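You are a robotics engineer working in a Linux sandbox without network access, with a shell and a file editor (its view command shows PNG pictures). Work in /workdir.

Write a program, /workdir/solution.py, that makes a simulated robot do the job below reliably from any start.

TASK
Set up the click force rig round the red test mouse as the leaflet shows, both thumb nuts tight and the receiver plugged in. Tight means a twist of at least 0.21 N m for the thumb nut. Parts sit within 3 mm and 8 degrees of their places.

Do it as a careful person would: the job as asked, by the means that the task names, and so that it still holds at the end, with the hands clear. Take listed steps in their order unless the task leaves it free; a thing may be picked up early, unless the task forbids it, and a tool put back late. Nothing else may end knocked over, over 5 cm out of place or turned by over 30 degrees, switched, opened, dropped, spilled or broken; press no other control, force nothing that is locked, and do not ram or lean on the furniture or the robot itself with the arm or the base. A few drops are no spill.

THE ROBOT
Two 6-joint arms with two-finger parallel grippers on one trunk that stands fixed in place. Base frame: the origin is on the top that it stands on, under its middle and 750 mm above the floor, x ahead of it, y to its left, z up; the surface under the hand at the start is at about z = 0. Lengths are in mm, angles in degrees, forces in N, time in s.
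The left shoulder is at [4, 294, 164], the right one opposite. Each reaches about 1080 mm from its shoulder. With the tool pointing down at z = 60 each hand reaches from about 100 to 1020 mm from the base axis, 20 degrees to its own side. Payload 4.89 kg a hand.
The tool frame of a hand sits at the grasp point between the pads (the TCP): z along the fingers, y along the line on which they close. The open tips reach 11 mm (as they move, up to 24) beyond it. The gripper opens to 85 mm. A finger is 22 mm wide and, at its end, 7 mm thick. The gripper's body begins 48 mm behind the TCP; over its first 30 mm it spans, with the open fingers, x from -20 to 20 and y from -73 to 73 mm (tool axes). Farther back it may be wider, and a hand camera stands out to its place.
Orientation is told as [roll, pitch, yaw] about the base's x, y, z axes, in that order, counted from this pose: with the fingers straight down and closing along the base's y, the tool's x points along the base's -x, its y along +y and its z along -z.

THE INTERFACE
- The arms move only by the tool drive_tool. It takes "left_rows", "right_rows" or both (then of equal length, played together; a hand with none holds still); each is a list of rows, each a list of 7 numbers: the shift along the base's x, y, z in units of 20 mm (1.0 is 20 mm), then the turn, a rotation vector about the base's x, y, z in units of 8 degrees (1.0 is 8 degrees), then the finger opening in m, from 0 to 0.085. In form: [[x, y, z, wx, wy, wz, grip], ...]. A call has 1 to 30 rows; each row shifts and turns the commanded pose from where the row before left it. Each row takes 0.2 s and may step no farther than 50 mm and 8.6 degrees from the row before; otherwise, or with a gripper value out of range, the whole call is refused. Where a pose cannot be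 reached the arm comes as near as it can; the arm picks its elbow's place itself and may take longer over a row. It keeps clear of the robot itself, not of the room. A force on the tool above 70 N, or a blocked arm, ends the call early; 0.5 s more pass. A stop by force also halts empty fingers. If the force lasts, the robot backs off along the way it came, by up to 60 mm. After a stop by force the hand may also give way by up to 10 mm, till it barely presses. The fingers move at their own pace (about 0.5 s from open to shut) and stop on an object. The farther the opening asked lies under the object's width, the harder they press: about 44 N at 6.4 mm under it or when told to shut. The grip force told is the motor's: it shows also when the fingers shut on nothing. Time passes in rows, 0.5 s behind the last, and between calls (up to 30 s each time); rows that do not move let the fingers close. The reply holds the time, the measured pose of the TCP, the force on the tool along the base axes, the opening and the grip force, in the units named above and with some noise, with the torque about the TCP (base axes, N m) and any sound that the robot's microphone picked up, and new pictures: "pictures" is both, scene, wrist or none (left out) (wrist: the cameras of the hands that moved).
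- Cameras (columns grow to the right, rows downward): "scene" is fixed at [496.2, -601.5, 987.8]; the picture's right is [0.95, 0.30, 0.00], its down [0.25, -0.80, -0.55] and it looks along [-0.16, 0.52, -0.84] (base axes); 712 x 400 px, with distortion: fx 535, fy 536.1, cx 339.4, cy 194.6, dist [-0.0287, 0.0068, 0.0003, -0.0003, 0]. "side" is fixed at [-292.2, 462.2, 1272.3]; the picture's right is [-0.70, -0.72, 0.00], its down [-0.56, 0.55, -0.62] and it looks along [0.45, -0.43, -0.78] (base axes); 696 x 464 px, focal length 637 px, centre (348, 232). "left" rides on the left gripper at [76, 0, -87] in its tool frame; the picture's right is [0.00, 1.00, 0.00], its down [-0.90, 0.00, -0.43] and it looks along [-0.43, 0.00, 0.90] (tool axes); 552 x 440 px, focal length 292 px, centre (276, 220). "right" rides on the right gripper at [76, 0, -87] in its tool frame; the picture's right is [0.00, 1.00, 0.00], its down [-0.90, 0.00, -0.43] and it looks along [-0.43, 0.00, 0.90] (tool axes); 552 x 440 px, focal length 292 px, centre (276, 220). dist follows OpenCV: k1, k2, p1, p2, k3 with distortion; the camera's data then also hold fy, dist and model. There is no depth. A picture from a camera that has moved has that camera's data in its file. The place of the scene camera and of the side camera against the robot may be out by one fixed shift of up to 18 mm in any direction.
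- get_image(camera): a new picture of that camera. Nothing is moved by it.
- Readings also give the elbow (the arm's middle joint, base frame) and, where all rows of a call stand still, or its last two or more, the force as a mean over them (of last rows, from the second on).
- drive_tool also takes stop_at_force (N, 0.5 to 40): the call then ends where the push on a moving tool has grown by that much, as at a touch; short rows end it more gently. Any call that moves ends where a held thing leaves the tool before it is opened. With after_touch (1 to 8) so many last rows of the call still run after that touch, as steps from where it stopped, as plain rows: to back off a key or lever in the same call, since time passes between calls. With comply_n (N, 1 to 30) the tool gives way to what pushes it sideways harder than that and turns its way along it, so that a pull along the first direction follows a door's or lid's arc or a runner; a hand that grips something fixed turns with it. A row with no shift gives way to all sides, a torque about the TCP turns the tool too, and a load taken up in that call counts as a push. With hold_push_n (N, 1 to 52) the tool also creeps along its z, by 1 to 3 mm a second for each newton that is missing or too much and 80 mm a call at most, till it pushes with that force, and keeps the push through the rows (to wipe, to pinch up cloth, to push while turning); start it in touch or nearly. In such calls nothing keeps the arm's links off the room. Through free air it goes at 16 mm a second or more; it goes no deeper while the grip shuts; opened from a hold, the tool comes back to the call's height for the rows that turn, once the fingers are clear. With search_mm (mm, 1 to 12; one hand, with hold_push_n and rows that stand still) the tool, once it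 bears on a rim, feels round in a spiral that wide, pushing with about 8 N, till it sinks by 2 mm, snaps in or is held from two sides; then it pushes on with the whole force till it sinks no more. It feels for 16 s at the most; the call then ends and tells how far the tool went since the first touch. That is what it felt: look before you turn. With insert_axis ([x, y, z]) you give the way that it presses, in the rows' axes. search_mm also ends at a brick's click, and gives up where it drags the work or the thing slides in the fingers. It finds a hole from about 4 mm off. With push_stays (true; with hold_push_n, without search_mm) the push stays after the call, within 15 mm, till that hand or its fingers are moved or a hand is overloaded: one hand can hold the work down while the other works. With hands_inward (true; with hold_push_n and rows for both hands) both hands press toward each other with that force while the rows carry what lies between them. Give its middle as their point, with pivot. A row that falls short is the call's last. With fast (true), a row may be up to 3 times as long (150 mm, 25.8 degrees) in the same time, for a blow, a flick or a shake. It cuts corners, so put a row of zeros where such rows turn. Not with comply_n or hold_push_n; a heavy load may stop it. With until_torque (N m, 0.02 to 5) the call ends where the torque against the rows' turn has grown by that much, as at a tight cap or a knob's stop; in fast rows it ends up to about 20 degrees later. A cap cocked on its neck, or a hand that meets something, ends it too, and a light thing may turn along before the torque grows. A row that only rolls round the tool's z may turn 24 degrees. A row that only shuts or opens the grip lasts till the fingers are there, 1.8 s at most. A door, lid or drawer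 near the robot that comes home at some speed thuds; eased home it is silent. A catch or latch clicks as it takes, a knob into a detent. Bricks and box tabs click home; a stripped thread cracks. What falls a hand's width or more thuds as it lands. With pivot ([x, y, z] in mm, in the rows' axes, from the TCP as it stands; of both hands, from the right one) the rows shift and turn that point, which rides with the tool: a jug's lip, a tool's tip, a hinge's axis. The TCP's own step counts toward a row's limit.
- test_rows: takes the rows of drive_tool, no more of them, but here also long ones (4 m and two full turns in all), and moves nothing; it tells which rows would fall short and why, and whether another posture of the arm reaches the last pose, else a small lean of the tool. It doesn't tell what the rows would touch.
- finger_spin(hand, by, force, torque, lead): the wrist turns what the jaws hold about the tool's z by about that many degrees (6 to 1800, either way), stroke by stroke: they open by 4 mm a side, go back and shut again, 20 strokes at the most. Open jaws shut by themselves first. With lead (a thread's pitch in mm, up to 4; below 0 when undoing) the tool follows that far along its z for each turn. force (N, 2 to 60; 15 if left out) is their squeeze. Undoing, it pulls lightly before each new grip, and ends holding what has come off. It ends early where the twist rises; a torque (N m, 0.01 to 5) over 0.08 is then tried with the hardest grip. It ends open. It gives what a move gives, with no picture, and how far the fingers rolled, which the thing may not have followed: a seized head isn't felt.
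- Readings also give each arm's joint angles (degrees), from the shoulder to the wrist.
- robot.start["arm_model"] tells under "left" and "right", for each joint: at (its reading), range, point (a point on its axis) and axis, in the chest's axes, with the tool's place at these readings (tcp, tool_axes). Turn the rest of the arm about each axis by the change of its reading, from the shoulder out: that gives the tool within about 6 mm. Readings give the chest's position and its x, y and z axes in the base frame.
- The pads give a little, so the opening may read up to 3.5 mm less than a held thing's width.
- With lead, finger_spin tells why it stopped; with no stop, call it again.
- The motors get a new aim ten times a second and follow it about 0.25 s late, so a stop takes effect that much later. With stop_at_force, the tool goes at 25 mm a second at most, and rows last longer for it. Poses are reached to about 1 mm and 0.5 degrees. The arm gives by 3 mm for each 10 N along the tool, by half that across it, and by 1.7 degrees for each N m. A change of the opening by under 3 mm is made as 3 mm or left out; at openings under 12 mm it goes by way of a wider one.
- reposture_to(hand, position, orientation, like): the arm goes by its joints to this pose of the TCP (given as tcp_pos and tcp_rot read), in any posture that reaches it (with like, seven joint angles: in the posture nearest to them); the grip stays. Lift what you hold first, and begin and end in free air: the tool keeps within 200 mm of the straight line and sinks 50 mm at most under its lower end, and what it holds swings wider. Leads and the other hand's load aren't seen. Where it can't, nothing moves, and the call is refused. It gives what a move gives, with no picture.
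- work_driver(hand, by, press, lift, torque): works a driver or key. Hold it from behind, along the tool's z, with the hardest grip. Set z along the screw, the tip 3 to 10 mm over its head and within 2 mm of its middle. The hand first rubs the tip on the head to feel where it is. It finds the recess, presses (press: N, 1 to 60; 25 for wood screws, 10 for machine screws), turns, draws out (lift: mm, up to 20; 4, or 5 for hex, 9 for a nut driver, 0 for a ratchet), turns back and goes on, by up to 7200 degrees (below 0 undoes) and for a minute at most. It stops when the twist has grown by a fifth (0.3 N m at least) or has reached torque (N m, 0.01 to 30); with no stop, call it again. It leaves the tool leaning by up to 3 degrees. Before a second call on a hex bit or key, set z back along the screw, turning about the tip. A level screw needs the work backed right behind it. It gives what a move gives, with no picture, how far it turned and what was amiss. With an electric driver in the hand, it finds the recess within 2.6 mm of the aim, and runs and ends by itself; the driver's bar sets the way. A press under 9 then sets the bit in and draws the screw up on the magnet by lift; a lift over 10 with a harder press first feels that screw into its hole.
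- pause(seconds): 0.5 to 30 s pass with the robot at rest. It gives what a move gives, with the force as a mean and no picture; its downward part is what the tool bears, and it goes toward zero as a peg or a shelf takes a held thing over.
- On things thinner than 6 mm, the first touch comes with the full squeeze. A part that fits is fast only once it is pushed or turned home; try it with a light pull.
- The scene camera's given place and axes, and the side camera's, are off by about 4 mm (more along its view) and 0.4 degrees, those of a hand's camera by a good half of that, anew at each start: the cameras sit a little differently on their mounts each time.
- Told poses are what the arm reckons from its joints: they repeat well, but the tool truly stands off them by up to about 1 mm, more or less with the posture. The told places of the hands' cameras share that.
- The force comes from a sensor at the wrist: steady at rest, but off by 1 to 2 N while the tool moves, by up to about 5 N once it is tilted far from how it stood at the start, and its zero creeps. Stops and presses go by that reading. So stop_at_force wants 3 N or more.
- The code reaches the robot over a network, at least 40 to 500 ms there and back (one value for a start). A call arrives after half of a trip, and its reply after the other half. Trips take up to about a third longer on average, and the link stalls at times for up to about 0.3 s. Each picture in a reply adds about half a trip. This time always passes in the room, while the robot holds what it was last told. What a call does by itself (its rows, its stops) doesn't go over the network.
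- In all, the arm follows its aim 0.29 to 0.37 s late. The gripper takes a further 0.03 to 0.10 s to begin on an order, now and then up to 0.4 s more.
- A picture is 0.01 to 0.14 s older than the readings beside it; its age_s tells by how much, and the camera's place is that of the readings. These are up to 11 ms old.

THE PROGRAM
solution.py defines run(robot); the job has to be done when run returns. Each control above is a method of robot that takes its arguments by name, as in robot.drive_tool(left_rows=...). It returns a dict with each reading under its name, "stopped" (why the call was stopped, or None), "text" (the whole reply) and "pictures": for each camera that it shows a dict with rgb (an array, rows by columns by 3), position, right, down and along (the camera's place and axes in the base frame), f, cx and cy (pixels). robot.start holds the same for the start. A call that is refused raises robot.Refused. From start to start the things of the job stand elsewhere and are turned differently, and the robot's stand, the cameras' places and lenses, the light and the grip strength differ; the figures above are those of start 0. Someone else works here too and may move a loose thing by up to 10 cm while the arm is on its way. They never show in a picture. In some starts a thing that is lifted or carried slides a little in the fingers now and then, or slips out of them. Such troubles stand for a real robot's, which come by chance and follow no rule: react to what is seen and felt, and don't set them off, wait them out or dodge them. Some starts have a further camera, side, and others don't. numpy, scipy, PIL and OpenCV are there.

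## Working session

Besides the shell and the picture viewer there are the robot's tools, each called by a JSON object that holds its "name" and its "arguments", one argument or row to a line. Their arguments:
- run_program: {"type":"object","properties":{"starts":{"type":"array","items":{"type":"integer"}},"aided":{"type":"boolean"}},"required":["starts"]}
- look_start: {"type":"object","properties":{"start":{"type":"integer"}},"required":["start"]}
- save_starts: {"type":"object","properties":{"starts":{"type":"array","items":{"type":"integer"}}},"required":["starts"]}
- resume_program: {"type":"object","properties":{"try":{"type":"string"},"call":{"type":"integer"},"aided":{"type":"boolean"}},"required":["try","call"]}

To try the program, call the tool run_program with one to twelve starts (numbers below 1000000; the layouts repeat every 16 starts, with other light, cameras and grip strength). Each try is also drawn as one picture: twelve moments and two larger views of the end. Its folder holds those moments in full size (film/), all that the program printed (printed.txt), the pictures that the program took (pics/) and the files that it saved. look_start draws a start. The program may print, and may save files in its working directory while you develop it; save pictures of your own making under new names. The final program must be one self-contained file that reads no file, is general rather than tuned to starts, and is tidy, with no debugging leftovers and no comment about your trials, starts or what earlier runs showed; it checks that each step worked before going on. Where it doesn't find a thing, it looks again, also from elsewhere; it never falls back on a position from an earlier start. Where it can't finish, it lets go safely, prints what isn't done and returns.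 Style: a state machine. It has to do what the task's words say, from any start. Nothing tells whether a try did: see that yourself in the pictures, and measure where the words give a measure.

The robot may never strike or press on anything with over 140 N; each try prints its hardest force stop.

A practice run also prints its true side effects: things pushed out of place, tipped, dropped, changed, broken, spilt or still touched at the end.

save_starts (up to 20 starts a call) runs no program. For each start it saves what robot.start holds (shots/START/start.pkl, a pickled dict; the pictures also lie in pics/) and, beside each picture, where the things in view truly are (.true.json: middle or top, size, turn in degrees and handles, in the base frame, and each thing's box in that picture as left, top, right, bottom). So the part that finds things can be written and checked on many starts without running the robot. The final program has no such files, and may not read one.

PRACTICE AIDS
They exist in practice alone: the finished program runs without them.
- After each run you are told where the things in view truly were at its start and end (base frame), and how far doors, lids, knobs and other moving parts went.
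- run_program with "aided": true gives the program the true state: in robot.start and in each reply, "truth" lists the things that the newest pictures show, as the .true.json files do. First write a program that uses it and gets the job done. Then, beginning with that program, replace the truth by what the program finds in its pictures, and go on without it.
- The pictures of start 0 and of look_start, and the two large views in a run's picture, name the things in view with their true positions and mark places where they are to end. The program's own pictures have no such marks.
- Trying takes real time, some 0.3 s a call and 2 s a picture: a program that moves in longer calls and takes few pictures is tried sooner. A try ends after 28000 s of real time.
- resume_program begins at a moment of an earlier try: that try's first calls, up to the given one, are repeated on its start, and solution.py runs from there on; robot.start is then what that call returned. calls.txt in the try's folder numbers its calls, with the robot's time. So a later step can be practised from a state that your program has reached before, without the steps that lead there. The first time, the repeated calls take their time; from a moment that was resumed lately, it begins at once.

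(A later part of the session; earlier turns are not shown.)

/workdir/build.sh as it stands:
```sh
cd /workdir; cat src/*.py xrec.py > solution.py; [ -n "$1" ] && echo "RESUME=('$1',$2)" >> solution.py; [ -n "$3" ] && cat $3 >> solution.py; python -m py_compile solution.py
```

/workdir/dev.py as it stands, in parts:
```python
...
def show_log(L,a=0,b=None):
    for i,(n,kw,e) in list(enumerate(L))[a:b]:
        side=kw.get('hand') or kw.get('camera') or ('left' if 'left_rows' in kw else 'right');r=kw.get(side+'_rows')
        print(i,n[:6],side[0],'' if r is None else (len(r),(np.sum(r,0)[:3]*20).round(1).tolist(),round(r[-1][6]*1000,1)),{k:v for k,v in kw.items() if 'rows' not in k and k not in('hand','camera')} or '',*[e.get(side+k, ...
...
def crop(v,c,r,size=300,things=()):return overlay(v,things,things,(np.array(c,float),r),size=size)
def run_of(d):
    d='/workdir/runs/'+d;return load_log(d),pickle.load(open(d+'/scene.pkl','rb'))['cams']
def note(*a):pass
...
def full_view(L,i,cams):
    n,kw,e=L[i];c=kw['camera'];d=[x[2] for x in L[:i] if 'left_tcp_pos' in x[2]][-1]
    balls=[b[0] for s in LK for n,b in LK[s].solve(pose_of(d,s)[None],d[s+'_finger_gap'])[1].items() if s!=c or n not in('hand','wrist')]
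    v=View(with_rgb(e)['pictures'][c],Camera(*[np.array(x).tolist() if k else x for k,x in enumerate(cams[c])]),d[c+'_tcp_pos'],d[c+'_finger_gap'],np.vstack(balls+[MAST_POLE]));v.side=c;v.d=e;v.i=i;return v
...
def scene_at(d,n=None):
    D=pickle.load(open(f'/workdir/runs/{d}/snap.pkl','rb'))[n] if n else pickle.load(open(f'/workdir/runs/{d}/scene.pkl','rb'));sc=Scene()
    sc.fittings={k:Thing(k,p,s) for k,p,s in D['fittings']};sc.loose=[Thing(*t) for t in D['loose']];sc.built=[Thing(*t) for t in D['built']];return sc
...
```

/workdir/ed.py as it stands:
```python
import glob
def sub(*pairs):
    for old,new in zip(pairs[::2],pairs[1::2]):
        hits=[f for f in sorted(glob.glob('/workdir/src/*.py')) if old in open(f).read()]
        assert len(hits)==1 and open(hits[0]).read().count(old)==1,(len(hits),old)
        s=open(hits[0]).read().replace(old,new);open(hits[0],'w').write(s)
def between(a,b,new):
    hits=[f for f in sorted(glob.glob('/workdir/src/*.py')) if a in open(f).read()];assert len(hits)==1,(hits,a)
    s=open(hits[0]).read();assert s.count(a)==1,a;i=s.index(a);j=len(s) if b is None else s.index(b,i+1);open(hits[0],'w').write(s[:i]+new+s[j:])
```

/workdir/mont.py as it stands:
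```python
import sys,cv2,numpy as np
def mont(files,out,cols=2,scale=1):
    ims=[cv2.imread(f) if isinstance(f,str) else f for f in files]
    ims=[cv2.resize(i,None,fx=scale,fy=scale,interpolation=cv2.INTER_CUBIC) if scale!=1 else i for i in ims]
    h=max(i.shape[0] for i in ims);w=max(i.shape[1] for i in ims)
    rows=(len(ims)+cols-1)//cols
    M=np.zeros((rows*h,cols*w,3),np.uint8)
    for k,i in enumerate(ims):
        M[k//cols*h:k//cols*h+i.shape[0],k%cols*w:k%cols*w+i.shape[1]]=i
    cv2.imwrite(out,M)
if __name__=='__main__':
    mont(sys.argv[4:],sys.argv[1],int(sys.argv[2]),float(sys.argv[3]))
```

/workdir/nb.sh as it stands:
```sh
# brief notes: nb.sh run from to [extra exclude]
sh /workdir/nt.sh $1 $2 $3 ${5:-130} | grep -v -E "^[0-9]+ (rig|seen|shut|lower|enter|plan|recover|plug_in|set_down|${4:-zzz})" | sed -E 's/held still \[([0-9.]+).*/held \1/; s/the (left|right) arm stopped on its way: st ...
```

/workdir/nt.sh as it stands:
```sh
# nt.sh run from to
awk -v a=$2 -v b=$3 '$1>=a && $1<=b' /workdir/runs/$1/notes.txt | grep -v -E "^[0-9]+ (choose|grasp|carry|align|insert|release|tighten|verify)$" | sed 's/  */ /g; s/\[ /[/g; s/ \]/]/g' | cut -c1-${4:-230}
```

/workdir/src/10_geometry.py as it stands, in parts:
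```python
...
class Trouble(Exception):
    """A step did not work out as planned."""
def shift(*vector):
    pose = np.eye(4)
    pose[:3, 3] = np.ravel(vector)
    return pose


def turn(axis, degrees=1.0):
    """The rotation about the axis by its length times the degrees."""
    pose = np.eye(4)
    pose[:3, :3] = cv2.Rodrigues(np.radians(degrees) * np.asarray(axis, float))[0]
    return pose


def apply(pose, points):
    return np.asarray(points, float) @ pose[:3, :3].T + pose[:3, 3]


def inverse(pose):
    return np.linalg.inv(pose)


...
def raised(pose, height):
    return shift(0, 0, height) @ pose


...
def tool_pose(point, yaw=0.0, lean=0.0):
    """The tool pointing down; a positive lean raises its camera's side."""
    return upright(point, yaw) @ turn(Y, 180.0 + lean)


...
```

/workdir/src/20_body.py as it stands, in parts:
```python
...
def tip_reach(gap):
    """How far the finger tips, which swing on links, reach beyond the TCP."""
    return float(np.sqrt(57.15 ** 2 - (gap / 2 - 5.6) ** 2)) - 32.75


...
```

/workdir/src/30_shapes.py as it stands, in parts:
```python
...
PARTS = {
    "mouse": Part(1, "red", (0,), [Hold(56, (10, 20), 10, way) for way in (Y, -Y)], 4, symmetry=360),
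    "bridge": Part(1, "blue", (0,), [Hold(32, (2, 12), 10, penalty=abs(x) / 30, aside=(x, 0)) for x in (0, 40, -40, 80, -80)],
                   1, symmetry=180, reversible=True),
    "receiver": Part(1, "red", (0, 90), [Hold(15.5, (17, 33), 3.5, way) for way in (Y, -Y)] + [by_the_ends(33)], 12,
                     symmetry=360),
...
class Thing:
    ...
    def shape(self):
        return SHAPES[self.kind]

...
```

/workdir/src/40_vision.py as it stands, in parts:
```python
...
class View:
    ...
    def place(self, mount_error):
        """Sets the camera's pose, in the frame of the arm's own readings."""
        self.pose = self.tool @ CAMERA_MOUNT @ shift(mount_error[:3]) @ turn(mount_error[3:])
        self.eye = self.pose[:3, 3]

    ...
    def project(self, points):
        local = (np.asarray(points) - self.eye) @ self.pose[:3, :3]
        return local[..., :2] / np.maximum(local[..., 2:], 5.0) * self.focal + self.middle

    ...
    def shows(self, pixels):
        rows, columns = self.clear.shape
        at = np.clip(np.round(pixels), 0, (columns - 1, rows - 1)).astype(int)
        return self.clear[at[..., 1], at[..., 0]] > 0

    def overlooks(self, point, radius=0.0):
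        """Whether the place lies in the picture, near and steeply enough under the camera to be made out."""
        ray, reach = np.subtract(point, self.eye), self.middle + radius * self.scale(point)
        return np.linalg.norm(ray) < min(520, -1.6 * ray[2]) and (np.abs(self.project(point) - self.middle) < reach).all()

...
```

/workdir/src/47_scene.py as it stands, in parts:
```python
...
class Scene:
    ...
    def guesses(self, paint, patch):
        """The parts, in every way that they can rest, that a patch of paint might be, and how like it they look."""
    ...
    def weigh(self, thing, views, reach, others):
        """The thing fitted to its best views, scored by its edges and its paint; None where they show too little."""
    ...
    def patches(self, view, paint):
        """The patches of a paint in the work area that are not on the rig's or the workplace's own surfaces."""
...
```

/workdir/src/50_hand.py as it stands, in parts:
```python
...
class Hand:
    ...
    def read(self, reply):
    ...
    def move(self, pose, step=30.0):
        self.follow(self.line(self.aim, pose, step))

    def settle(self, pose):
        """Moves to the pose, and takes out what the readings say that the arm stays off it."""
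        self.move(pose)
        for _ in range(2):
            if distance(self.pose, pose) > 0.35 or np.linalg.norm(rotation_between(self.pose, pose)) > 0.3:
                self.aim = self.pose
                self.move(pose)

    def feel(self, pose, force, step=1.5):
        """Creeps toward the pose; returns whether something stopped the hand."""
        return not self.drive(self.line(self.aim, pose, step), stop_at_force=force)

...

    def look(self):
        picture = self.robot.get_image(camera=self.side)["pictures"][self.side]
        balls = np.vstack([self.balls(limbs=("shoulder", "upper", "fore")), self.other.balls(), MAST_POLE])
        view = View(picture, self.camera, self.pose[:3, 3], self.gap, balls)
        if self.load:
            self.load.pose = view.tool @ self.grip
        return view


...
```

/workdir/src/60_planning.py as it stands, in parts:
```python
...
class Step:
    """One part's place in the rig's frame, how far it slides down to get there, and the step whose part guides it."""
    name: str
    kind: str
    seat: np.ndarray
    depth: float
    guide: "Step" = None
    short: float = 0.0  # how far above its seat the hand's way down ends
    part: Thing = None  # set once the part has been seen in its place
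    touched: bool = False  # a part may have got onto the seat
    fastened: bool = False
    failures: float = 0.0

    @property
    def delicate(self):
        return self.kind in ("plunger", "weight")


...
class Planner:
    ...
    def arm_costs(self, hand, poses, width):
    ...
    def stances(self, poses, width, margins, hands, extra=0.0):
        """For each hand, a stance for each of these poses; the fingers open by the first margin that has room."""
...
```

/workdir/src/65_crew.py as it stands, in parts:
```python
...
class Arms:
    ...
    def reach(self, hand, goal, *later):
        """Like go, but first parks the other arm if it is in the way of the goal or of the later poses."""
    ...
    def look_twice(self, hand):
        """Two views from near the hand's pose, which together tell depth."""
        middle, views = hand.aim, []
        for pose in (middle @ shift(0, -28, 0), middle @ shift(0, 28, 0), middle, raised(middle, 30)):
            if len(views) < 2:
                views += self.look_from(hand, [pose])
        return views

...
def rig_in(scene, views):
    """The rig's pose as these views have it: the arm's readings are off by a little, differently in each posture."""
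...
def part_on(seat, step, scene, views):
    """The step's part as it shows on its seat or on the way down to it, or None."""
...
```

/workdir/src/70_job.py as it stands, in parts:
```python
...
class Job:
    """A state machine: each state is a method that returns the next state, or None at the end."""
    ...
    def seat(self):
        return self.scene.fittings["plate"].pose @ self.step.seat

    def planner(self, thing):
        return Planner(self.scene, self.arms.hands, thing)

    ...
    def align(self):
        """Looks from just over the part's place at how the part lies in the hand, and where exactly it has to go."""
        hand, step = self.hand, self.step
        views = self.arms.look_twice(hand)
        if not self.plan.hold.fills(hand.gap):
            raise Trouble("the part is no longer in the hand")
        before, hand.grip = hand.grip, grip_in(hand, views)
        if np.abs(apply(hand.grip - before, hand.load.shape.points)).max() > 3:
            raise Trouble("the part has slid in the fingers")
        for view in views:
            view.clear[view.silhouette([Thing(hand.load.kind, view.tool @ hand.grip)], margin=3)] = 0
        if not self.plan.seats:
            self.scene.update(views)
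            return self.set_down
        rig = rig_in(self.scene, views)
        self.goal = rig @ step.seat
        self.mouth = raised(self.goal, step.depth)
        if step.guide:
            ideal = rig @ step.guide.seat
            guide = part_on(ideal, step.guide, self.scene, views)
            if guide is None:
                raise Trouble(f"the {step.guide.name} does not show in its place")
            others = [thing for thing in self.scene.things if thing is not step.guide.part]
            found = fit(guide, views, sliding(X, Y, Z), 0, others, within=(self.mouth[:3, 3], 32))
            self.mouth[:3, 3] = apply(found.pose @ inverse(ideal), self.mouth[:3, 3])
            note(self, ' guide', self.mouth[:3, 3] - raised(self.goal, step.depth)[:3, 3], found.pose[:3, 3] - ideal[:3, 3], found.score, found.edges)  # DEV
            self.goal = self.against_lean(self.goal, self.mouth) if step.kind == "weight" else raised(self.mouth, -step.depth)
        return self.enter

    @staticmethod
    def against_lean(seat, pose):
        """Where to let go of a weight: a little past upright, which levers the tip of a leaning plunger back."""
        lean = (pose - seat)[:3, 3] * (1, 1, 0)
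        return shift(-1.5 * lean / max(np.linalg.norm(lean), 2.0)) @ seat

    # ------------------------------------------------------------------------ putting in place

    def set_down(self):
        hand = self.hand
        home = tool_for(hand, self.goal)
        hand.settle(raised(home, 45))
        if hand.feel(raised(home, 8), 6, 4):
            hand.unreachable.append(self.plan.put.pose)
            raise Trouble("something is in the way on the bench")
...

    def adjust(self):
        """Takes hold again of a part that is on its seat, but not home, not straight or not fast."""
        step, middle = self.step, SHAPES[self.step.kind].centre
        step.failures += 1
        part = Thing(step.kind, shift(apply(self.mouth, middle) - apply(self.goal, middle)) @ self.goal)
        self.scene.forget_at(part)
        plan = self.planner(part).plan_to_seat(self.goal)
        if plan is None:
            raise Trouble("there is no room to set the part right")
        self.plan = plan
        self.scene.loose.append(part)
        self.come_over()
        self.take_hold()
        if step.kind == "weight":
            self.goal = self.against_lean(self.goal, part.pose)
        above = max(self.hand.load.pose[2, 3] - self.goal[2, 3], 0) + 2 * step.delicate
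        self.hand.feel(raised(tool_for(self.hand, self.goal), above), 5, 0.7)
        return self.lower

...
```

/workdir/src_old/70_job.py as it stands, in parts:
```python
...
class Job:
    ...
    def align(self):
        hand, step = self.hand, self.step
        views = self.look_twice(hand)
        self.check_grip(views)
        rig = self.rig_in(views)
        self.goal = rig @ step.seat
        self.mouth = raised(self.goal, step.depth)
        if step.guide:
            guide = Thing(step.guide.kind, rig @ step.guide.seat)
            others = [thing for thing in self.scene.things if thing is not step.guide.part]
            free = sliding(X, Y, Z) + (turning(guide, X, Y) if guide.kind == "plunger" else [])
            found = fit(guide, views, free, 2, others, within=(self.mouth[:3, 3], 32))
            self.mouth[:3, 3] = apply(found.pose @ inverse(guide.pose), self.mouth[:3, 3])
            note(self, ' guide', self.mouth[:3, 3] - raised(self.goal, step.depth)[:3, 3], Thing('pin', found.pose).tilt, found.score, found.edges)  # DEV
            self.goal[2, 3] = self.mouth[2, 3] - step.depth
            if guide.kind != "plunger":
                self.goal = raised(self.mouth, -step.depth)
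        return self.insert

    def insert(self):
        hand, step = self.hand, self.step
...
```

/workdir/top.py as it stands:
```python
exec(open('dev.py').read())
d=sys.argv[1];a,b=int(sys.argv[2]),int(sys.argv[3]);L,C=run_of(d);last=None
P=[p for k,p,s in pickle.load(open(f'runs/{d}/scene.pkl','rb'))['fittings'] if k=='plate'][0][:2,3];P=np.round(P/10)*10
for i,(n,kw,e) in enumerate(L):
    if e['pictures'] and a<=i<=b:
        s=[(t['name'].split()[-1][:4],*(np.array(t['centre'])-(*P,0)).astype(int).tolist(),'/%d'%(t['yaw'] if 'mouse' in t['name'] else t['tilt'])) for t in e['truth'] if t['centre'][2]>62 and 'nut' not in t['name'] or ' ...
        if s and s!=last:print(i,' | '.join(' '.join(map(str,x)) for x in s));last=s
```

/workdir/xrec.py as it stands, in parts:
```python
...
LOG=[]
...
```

View /workdir/runs/013_start4/film.png

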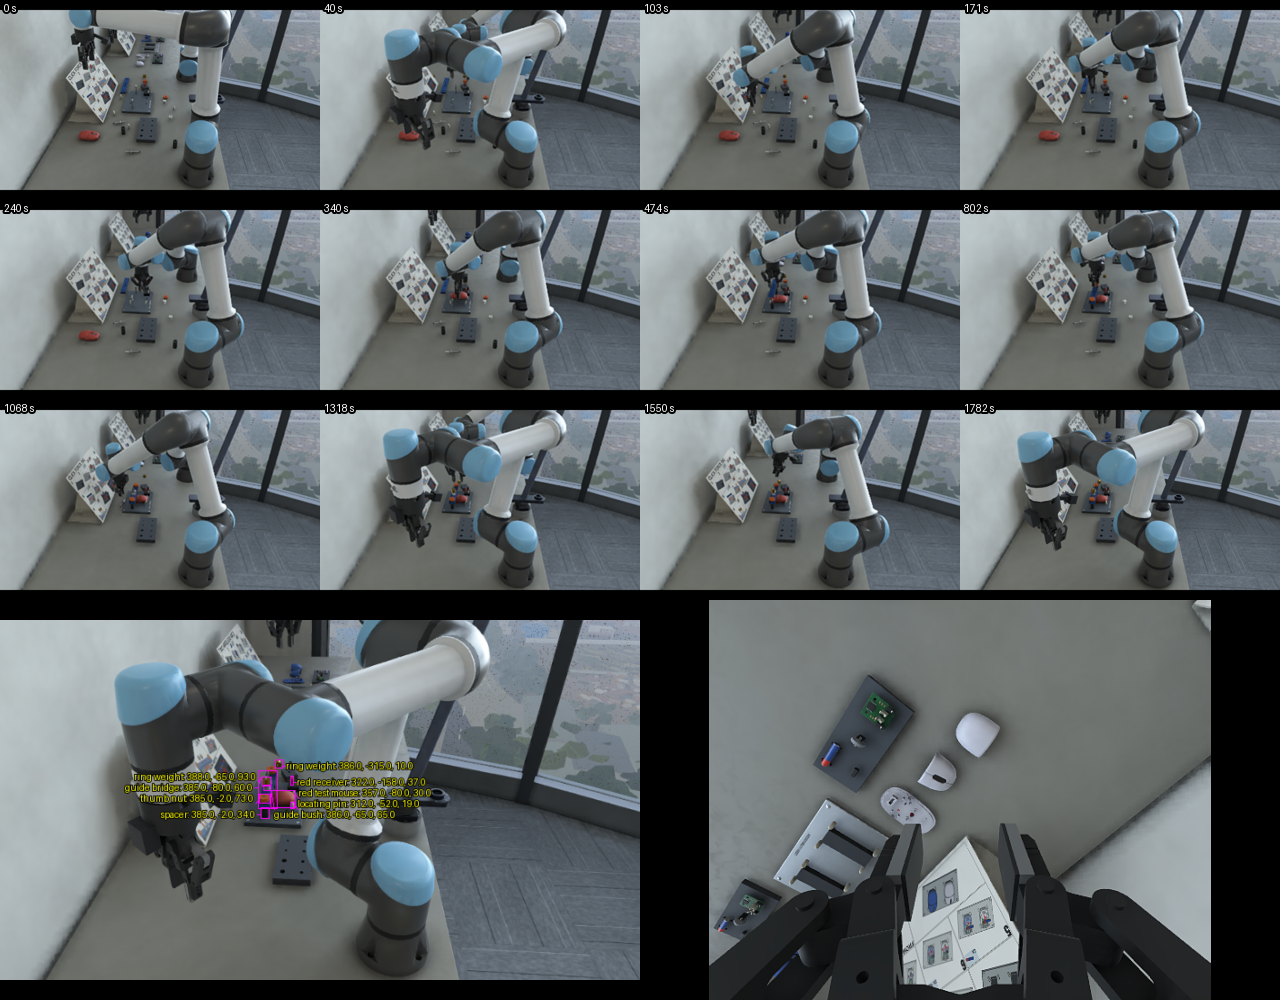

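```bash
cd /workdir && grep -n "approach" runs/013_start8/notes.txt | tail -7; python top.py 013_start8 440 900 | sed 's/bush/b/g;s/plun/p/g;s/weig/w/g;s/mous/m/' | awk 'NR>5' | head -34; python top.py 013_start4 640 800| sed 's/bush/b/g;s/plun/p/g;s/weig/w/g;s/mous/m/'
```

```text
264:395 bush 2 approach
285:421 plunger 1 approach
298:446 plunger 1 approach
311:467 plunger 1 approach
332:495 plunger 2 approach
353:524 weight 1 approach
431:656 weight 2 approach
482 m -3 0 30 /-90 | b 25 -15 65 /0 | b 25 15 65 /0 | p 19 40 127 /1
493 m -3 0 30 /-90 | b 25 -15 65 /0 | b 26 16 65 /0 | p 26 16 74 /2
498 m -3 0 30 /-90 | b 26 16 65 /0 | p 26 16 74 /2
509 m -3 0 30 /-90 | b 25 -15 65 /0 | p 50 -28 130 /1 | b 26 16 65 /0 | p 26 16 74 /2
511 m -3 0 30 /-90 | b 25 -15 65 /0 | p 2 0 130 /1 | b 26 16 65 /0 | p 26 16 74 /2
522 m -3 0 30 /-90 | b 25 -14 65 /0 | p 25 -14 74 /3 | b 26 16 65 /0 | p 26 16 74 /2
526 m -3 0 30 /-90 | p 25 -14 74 /3 | b 26 16 65 /0 | p 26 16 74 /2
536 m -3 0 30 /-90 | p 25 -14 74 /3 | w 5 -5 136 /0 | b 26 16 65 /0 | p 26 16 74 /2
538 m -3 0 30 /-90 | b 25 -14 65 /0 | p 25 -14 74 /3 | w 45 34 136 /0 | b 26 16 65 /0 | p 26 16 74 /2
549 m -3 0 30 /-90 | b 25 -14 65 /0 | p 25 -13 74 /3 | w 23 12 93 /5 | b 25 14 66 /4 | p 24 13 74 /4
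563 m -3 0 30 /-90 | b 25 -14 65 /0 | p 25 -13 74 /3 | w 23 12 92 /5 | b 25 14 66 /4 | p 24 13 74 /5
569 m -3 0 30 /-90 | b 25 -14 65 /0 | p 25 -13 74 /3 | w 28 15 92 /3 | b 26 15 65 /1 | p 27 15 74 /3
583 m -3 0 30 /-90 | b 25 -14 65 /0 | p 25 -13 74 /3 | w 28 14 93 /1 | b 26 15 65 /1 | p 27 15 74 /3
589 m -3 0 30 /-90 | b 25 -14 65 /0 | p 25 -13 74 /3 | w 19 10 89 /14 | b 24 14 67 /14 | p 23 13 71 /14
603 m -3 0 30 /-90 | b 25 -14 65 /0 | p 25 -13 74 /3 | w 20 10 89 /14 | b 25 14 67 /14 | p 23 13 71 /14
609 m -3 0 30 /-90 | b 25 -14 65 /2 | p 25 -13 74 /6 | w 26 10 92 /8 | b 26 14 66 /8 | p 26 12 73 /8
624 m -3 0 30 /-90 | p 25 -13 74 /6 | w 26 10 92 /8 | b 26 14 66 /5 | p 26 13 73 /7
630 m -3 0 30 /-90 | b 25 -14 65 /3 | p 25 -13 74 /6 | w 29 12 92 /7 | b 27 14 66 /6 | p 28 13 74 /7
632 m -3 0 30 /-90 | p 25 -13 74 /6 | w 29 12 92 /7 | b 27 14 66 /6 | p 28 13 74 /7
635 m -3 0 30 /-90 | b 25 -14 65 /3 | p 25 -13 74 /6 | w 29 12 92 /7 | b 27 14 66 /6 | p 28 13 74 /7
644 m -3 0 30 /-90 | p 25 -13 74 /6 | w 29 12 92 /7 | b 26 14 66 /5 | p 27 14 73 /6
649 m -3 0 30 /-90 | b 25 -14 65 /3 | p 25 -13 74 /6 | w 23 16 92 /2 | b 25 16 65 /0 | p 24 16 74 /2
658 m -3 0 30 /-90 | p 25 -13 74 /6 | w 23 16 92 /2 | b 25 16 65 /0 | p 24 16 74 /2
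668 m -3 0 30 /-90 | b 25 -14 65 /3 | p 25 -13 74 /6 | w 23 16 92 /2 | b 25 16 65 /0 | p 24 16 74 /2 | w -4 -14 136 /0
670 m -3 0 30 /-90 | b 25 -14 65 /3 | p 25 -13 74 /6 | w 23 16 92 /2 | b 25 16 65 /0 | p 24 16 74 /2 | w 52 -15 136 /0
681 m -3 0 30 /-90 | b 26 -14 66 /5 | p 27 -13 74 /6 | w 23 15 92 /3 | b 25 16 65 /0 | p 24 15 74 /3 | w 29 -11 93 /6
695 m -3 0 30 /-90 | p 28 -13 74 /7 | w 22 14 92 /4 | b 24 15 65 /1 | p 24 15 74 /4 | w 29 -11 93 /5
700 m -3 0 30 /-90 | b 26 -14 66 /7 | p 27 -12 74 /7 | w 21 11 89 /12 | b 24 15 66 /9 | p 24 14 71 /12 | w 29 -10 92 /7
702 m -3 0 30 /-90 | p 27 -12 74 /7 | w 21 11 89 /12 | b 24 15 66 /9 | p 24 14 71 /12 | w 29 -10 92 /7
705 m -3 0 30 /-90 | b 26 -14 66 /7 | p 27 -12 74 /7 | w 21 11 89 /12 | b 24 15 66 /9 | p 24 14 71 /12 | w 29 -10 92 /7
714 m -3 0 30 /-90 | p 28 -13 74 /7 | w 23 11 89 /11 | b 25 15 66 /8 | p 25 14 71 /11 | w 29 -11 93 /6
719 m -3 0 30 /-90 | b 26 -14 66 /6 | p 27 -12 74 /7 | w 22 11 89 /12 | b 25 15 66 /9 | p 24 14 71 /12 | w 28 -11 93 /7
733 m -3 0 30 /-90 | p 27 -13 74 /7 | w 22 11 89 /12 | b 25 15 66 /9 | p 24 14 71 /12 | w 28 -11 93 /6
739 m -3 0 30 /-90 | b 26 -13 66 /7 | p 27 -12 74 /8 | w 22 11 89 /12 | b 25 15 66 /9 | p 24 14 71 /12 | w 28 -11 93 /8
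640 m -3 0 30 /-90 | b 26 15 65 /1 | p 26 -16 74 /2 | w 28 15 93 /2 | b 25 -16 65 /0 | p 27 15 74 /2
```

```bash
cd /workdir && export OMP_NUM_THREADS=1 && python - <<'EOF'
from ed import *
between('    @staticmethod\n    def against_lean','    # ------------------------------------------------------------------------ putting','')
sub('''self.goal = self.against_lean(self.goal, self.mouth) if step.kind == "weight" else raised(self.mouth, -step.depth)
''','''self.goal = raised(self.mouth, -step.depth)
        if step.delicate:
            self.goal = self.guide_axis(rig, views) @ step.seat
''','''        if step.kind == "weight":
            self.goal = self.against_lean(self.goal, part.pose)
''','',
'''    # ------------------------------------------------------------------------ putting''','''    def guide_axis(self, rig, views):
        """The rig's pose, shifted by what the step's hole in the bridge is off its place."""
        bridge = next(step for step in self.steps if step.kind == "bridge")
        found = part_on(rig @ bridge.seat, bridge, self.scene, views)
        if found is None:
            raise Trouble("the bridge does not show in its place")
        hole = (*self.step.seat[:2, 3], 66)
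        return shift(apply(found.pose @ inverse(bridge.seat), hole) - apply(rig, hole)) @ rig

    # ------------------------------------------------------------------------ putting''',
'''    def adjust(self):''','''    def pinches(self, axis):
        """Two tool poses at right angles that take the plunger's axis between the pads, clear of the other plunger."""
        width = PARTS[self.step.kind].holds[0].width
        away = np.sign(self.step.seat[1, 3]) * axis[:3, 1]
        poses = [axis @ tool_pose((0, 0, 48 + tip_reach(width)), yaw) for yaw in (45, 135, 225, 315)]
        return np.array([pose @ shift(5 * np.sign(pose[:3, 0] @ away), 0, 0) for pose in poses])

    def true_up(self):
        """Stands a plunger upright in its loose guide, by pinching it, or the weight on it, from two sides in turn."""
        step = self.step
        plunger, width = step if step.kind == "plunger" else step.guide, PARTS[step.kind].holds[0].width
        hand, axis = plunger.trued if step is not plunger else (self.hand, self.seat)
        self.hand, hand.opening = hand, width + 16
        costs = [stance.cost for stance in self.planner(Thing(step.kind, self.seat)).stances(self.pinches(axis), width, (8,), [hand])[hand]]
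        costs = self.planner(Thing(step.kind, self.seat)).arm_costs(hand, self.pinches(axis), width)
        first = int(np.argmin(costs + np.roll(costs, -1)))
        for index in sorted((first, (first + 1) % 4), key=lambda index: costs[index]):
            if not self.arms.reach(hand, raised(self.pinches(axis)[index], 40)):
                raise Trouble("no clear way leads to the plunger")
            if not plunger.trued:
                views = self.arms.look_twice(hand)
                axis = self.guide_axis(rig_in(self.scene, views), views) @ step.seat
                plunger.trued = hand, axis
            pose = self.pinches(axis)[index]
            hand.settle(raised(pose, 30))
            if hand.feel(pose, 4, 3):
                raise Trouble("the fingers met something on their way down")
            hand.settle(pose)
            hand.pinch(width - (4 if step is plunger else 1))
            note(self, ' pinch', hand.gap, (inverse(pose) @ hand.pose)[:3, 3], hand.force, hand.reply[hand.side + '_finger_force'])  # DEV
            hand.pinch(width + 16)
            hand.move(raised(pose, 40), step=10)
        return self.verify

    def adjust(self):''',
'''    fastened: bool = False
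''','''    fastened: bool = False
    trued: tuple = None  # the hand that has stood the plunger upright, and where by its readings
''',
'''    def look(self):''','''    def pinch(self, opening):
        """Like set_fingers, but slowly enough not to knock over what is balanced between the fingers."""
        rows = [[0.0] * 6 + [gap / 1000] for gap in np.linspace(self.opening, opening, int(abs(self.opening - opening) / 3) + 1)[1:]]
        self.opening = opening
        self.read(self.robot.drive_tool(**{self.side + "_rows": rows + rows[-1:]}))

    def look(self):''')
EOF
cat > x3.py <<'EOF'
def tr(job,name):
    e=[x[2] for x in LOG if x[0]=='get_image'][-1];P=np.round(job.scene.fittings['plate'].pose[:3,3]/10)*10
    return ' '.join('%s %s/%d'%(t['name'].split()[-1][0],(np.array(t['centre'])-P).astype(int).tolist(),t['tilt']) for t in e['truth'] if t['centre'][2]>62 and 'nut' not in t['name'] and (t['centre'][1]-P[1])*job.step.seat[1,3]>0)
def meas(job,tag):
    views=job.arms.look_twice(job.hand);rig=rig_in(job.scene,views);seat=rig@job.step.seat;p=part_on(seat,job.step,job.scene,views);ax=job.guide_axis(rig,views)
    print(tag,p and ((p.centre-apply(seat,p.shape.centre)).round(1),np.degrees(p.pose[:2,2]).round(1)),(ax-rig)[:2,3].round(1),tr(job,0))
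def exp(self):
    for st in self.steps[13:15]:
        self.step=st;self.hand=self.arms.hands[0];self.true_up();meas(self,st.name)
    Job.verify=exp2
    return self.choose0
def exp2(self):
    meas(self,'placed');st=self.step;h,ax=st.guide.trued
    for d in ((0,0),(0,0),(.8,0),(0,0),(0,.8),(-.8,0),(0,-.8),(1.6,0),(0,0),(0,1.6),(0,0),(-1.6,0),(0,0)):
        st.guide.trued=h,shift(*d,0)@ax;self.true_up();meas(self,d)
Job.choose0=Job.choose;Job.choose=exp
EOF
sh build.sh 013_start4 490 x3.py
```

```text
(no output)
```

{"name": "resume_program", "arguments": {
  "try": "013_start4",
  "call": 490,
  "aided": true
}}

```text
start 4: the program ran to its end; ended at 1542 s after 257 calls; force stops 0; side effects: none; picture: runs/014_start4/film.png
truly, at the start (base frame, mm): locating pin middle [152.0, -21.0, 14.0], turned 67.0 degrees; locating pin middle [480.0, 53.0, 14.0], turned -12.0 degrees; locating pin middle [381.0, 160.0, 14.0], turned 86.0 degrees; locating pin middle [472.0, -114.0, 14.0], turned -132.0 degrees; red test mouse middle [564.0, 242.0, 16.0], turned 88.0 degrees; guide bridge middle [472.0, -268.0, 6.0], turned 91.0 degrees; spacer middle [147.0, 275.0, 20.0], turned 139.0 degrees; guide bush middle [169.0, 66.0, 10.0], turned -162.0 degrees; plunger middle [437.0, 122.0, 8.0], turned -80.0 degrees; ring weight middle [575.0, -381.0, 9.0], turned -80.0 degrees; spacer middle [402.0, 200.0, 20.0], turned 118.0 degrees; guide bush middle [207.0, -85.0, 10.0], turned 180.0 degrees; plunger middle [337.0, 326.0, 8.0], turned 100.0 degrees; ring weight middle [357.0, -402.0, 9.0], turned 141.0 degrees; red receiver middle [340.0, -246.0, 26.0], turned -65.0 degrees; thumb nut middle [202.0, -139.0, 8.0], turned 77.0 degrees
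truly, at the end (base frame, mm): locating pin middle [312.0, -52.0, 19.0], turned 67.0 degrees; locating pin middle [402.0, -53.0, 19.0], turned -25.0 degrees; locating pin middle [401.0, -106.0, 19.0], turned 86.0 degrees; locating pin middle [312.0, -107.0, 19.0], turned -162.0 degrees; red test mouse middle [357.0, -80.0, 30.0], turned -90.0 degrees; guide bridge middle [385.0, -80.0, 60.0], turned 90.0 degrees; guide bush middle [384.0, -67.0, 67.0], turned -158.0 degrees; plunger middle [386.0, -96.0, 74.0], turned 141.0 degrees; ring weight middle [575.0, -381.0, 9.0], turned -80.0 degrees; spacer middle [385.0, -2.0, 34.0], turned 109.0 degrees; guide bush middle [386.0, -95.0, 65.0], turned 110.0 degrees; plunger middle [383.0, -68.0, 71.0], turned 37.0 degrees; ring weight middle [379.0, -72.0, 89.0], turned 129.0 degrees; red receiver middle [322.0, -158.0, 37.0], turned -90.0 degrees; thumb nut middle [385.0, -2.0, 73.0], turned 52.0 degrees; thumb nut middle [385.0, -158.0, 73.0], turned -161.0 degrees
plunger 1 (array([-0., -0.,  0.]), array([0.6, 0.4])) [ 0.  -0.8] b [25, 15, 65]/0 p [26, 15, 74]/0
plunger 2 (array([ 0.1, -1.3,  0.2]), array([ 2.4, -1.2])) [-0.3 -0.3] p [26, -16, 74]/2 b [26, -15, 65]/0
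placed (array([-4.7, -1.8, -1.6]), array([-5.7,  0.1])) [-0.8 -0.6] b [24, 15, 66]/5 p [23, 14, 74]/6 w [21, 13, 92]/6
(0, 0) None [ 0.1 -0.9] b [24, 13, 67]/15 p [23, 12, 71]/15 w [19, 8, 89]/15
weight 1: the fingers met something on their way down
plunger 1: the fingers met something on their way down
plunger 1: the fingers met something on their way down
plunger 1: the fingers met something on their way down
plunger 1: the fingers met something on their way down
plunger 1: the fingers met something on their way down
plunger 1: the fingers met something on their way down
plunger 1: the fingers met something on their way down
plunger 1: the fingers met something on their way down
plunger 1: the fingers met something on their way down
plunger 1: the fingers met something on their way down
plunger 1: the fingers met something on their way down
plunger 1: the fingers met something on their way down
plunger 1: the fingers met something on their way down
plunger 1: the fingers met something on their way down
Not done: weight 1, weight 2
257 calls real 354 cpu 18
```

```bash
cd /workdir; sh nt.sh 014_start4 0 112 150; ls runs/014_start4/pics | head -8; python - <<'EOF'
exec(open('dev.py').read())
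L,C=run_of('014_start4');show_log(L,66,78)
EOF
```

```text
0 exp
5 rig [0.19 0.1 0.27] -0.0 0.56 521
5 on bridge [0.38 -0.55 -1.94] 0.58 0.73
13 pinch 6.0 [-0.17 0.39 0.42] [-0.06 0.82 -0.22] 39.4
24 pinch 6.0 [0.14 0.82 0.12] [-0.81 1.5 -0.14] 39.6
30 rig [0.21 0.2 0.2] -0.03 0.35 411
30 on plunger [-0.05 -0. 0.05] 0.72 0.8
30 on bridge [0.22 -0.85 -1.91] 0.91 0.79
35 rig [0.34 0.1 0.13] -0.04 0.48 557
35 on bridge [0.62 -0.45 -2.61] 0.73 0.69
43 pinch 6.0 [-0.13 0.22 -0.59] [-0.86 0.49 -0.31] 38.9
54 pinch 6.0 [0.7 -0.47 0.41] [-0.41 0.45 0.19] 39.0
60 rig [0.54 -0.01 0.14] -0.13 0.58 473
60 on plunger [0.11 -1.31 0.16] 2.65 0.8
60 on bridge [-0.29 -0.31 -1.14] 0.86 0.78
60 weight 1 approach
60 plan left [356.45 -402.19 9.] [356.45 -402.19 27.] [0. 0. 27.] True 0.88 36.0
63 seen [0.47 0.36 0.] 0.81 0.0
68 shut 21.6 22 [-0.52 -0.07 1.2] [-0.86 0.29 0.8] 32.8
69 grip [-0.44 -0. 1.24] 0.89 69
75 held still [0.89 0.77 0.71 0.67] [0. -0. -0.] -0.0
75 rig [0.07 0.2 0.21] 0.05 0.55 503
75 on plunger [-0.05 0.78 0.11] 0.84 0.79
75 guide [0.18 0.36 0.15] [-0.29 1.25 0.16] 0.79 102
75 on bridge [-0.65 -0.86 0.54] 0.66 0.77
75 enter
80 in False [-0.12 -0.59 -6.01] [-0.7 0.2 0.]
80 lower
82 down False [0.44 -0.2 -0.32] [-0.8 0.2 -0.3]
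84 exp2
88 rig [0.2 -0.19 0.09] 0.04 0.56 537
88 on weight [-4.73 -1.76 -1.64] 5.75 0.6
88 on bridge [-0.71 -0.61 0.7] 0.15 0.62
97 pinch 22.1 [-0.66 -0.38 0.52] [-0.8 0.99 0.04] 2.1
108 pinch 21.2 [0.21 -0.1 -0.38] [-0.16 0.35 -0.11] 0.1
541_left.json
541_left.png
544_left.json
544_left.png
546_left.json
546_left.png
569_left.json
569_left.png
66 drive_ l (1, [0.3, -0.3, 0.8], np.float64(36.0))  [356.6, -401.7, 73.4] [-0.1, -0.4, -44.9] [-0.5, 1.0, -0.3] 36.1 0.0  
67 drive_ l (12, [0.0, 0.0, -46.0], np.float64(36.0)) {'stop_at_force': 8} [356.4, -401.9, 28.0] [-0.1, -0.4, -44.9] [-1.0, 0.4, 0.5] 35.6 0.0  
68 drive_ l (2, [0.0, 0.0, 0.0], 13.0)  [356.4, -401.9, 28.2] [-0.1, -0.4, -44.9] [-0.8, -0.2, 0.7] 21.6 32.8  
69 get_im l         
70 drive_ l (5, [0.0, 0.0, 58.0], 13.0)  [357.2, -401.9, 85.4] [-0.2, 0.3, -44.9] [-0.9, 0.7, -0.3] 21.6 40.7  
71 drive_ l (16, [28.2, 336.3, 69.0], 13.0)  [386.0, -65.8, 153.9] [0.0, 0.1, -59.8] [-0.7, 0.6, -0.6] 21.6 40.8  
72 drive_ l (1, [-24.3, -13.9, 0.0], 13.0)  [361.9, -80.1, 154.4] [0.0, 0.1, -59.8] [0.5, 1.0, -1.1] 21.6 40.3  
73 get_im l         
74 drive_ l (2, [48.6, 27.9, 0.0], 13.0)  [409.9, -52.0, 154.8] [-0.1, 0.1, -59.9] [-0.8, -0.5, -1.2] 21.6 40.9  
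75 get_im l         
76 drive_ l (1, [-24.3, -13.0, -2.4], 13.0)  [385.9, -65.2, 151.8] [0.0, 0.1, -59.8] [-0.4, 0.3, 0.2] 21.6 40.3  
77 drive_ l (1, [0.0, 0.0, -10.0], 13.0)  [386.1, -65.3, 142.7] [0.0, 0.1, -59.8] [-0.1, 0.6, -0.7] 21.6 40.5  
```

```bash
cd /workdir && export OMP_NUM_THREADS=1 && sh nb.sh 013_start4 640 800 | cut -c1-600; cat > t1.py <<'EOF'
exec(open('dev.py').read())
d='013_start4';L,C=run_of(d);ims=[];sc=scene_at(d);c=np.array([386,-315,10.])
for i in range(500,len(L)):
    if L[i][0]=='get_image':
        v=full_view(L,i,C)
        if v.overlooks(c) and v.shows(v.project(c)) and len(ims)<6:
            ims.append(crop(v,c,40,250));print(i,[t for t in L[i][2]['truth'] if 'weight' in t['name'] and t['centre'][2]<20])
            for p in sc.patches(v,'brass'):
                G=dict(sc.guesses('brass',p));print([(round(g.tilt),round(G[g],2),round((sc.weigh(g,[v],4,[]) or g).score,2)) for g in G])
mont(ims,'o.png',6)
EOF
python t1.py | sed 's/np.float64//g'
```

```text
642 on weight [1.88 0.34 -1.1] 1.93 0.69 | 
642 search | 
654 weight 2 approach | 
658 weight 2 approach | 
662 weight 2 approach | 
666 weight 2 approach | 
670 weight 2 approach | 
674 weight 2 approach | 
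678 weight 2 approach | 
682 weight 2 approach | 
686 weight 2 approach | 
690 weight 2 approach | 
694 weight 2 approach | 
698 weight 2 approach | 
702 weight 2 approach | 
706 weight 2 approach | 
710 weight 2 approach | 
714 weight 2 approach | 
718 weight 2 approach | 
722 weight 2 approach | 
726 weight 2 approach | 
730 weight 2 approach | 
734 weight 2 approach | 
738 weight 2 approach | 
742 weight 2 approach | 
746 weight 2 approach | 
750 weight 2 approach | 
754 weight 2 approach | 
758 weight 2 approach | 762 give_up | 763 finish | 
567 [{'name': 'ring weight', 'centre': [386.0, -315.0, 10.0], 'size': [22.0, 22.0, 18.0], 'yaw': 12.0, 'tilt': 90, 'foot_top_z': [-4.0, 25.0]}]
[(0, 0.89, (0.32)), (90, 0.85, (0.65)), (90, 0.77, (0.31)), (90, 0.79, (0.33)), (90, 0.74, (0.25))]
[(0, 0.26, (0.04)), (90, 0.17, (0.07)), (90, 0.16, (0.16)), (90, 0.16, (0.21)), (90, 0.19, (0.09))]
580 [{'name': 'ring weight', 'centre': [386.0, -315.0, 10.0], 'size': [22.0, 22.0, 18.0], 'yaw': 12.0, 'tilt': 90, 'foot_top_z': [-4.0, 25.0]}]
[(0, 0.96, (0.5)), (90, 0.85, (0.66)), (90, 0.72, (0.29)), (90, 0.82, (0.53)), (90, 0.74, (0.28))]
648 [{'name': 'ring weight', 'centre': [386.0, -315.0, 10.0], 'size': [22.0, 22.0, 18.0], 'yaw': 12.0, 'tilt': 90, 'foot_top_z': [-4.0, 25.0]}]
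[(0, 0.9, (0.24)), (90, 0.85, (0.48)), (90, 0.76, (0.31)), (90, 0.87, (0.45)), (90, 0.76, (0.28))]
650 [{'name': 'ring weight', 'centre': [386.0, -315.0, 10.0], 'size': [22.0, 22.0, 18.0], 'yaw': 12.0, 'tilt': 90, 'foot_top_z': [-4.0, 25.0]}]
[(0, 0.85, (0.29)), (90, 0.81, (0.62)), (90, 0.74, (0.46)), (90, 0.75, (0.36)), (90, 0.72, (0.34))]
654 [{'name': 'ring weight', 'centre': [386.0, -315.0, 10.0], 'size': [22.0, 22.0, 18.0], 'yaw': 12.0, 'tilt': 90, 'foot_top_z': [-4.0, 25.0]}]
[(0, 0.96, (0.42)), (90, 0.86, (0.68)), (90, 0.74, (0.34)), (90, 0.85, (0.57)), (90, 0.79, (0.29))]
658 [{'name': 'ring weight', 'centre': [386.0, -315.0, 10.0], 'size': [22.0, 22.0, 18.0], 'yaw': 12.0, 'tilt': 90, 'foot_top_z': [-4.0, 25.0]}]
[(0, 0.85, (0.19)), (90, 0.73, (0.2)), (90, 0.68, (0.22)), (90, 0.91, (0.73)), (90, 0.68, (0.16))]
```

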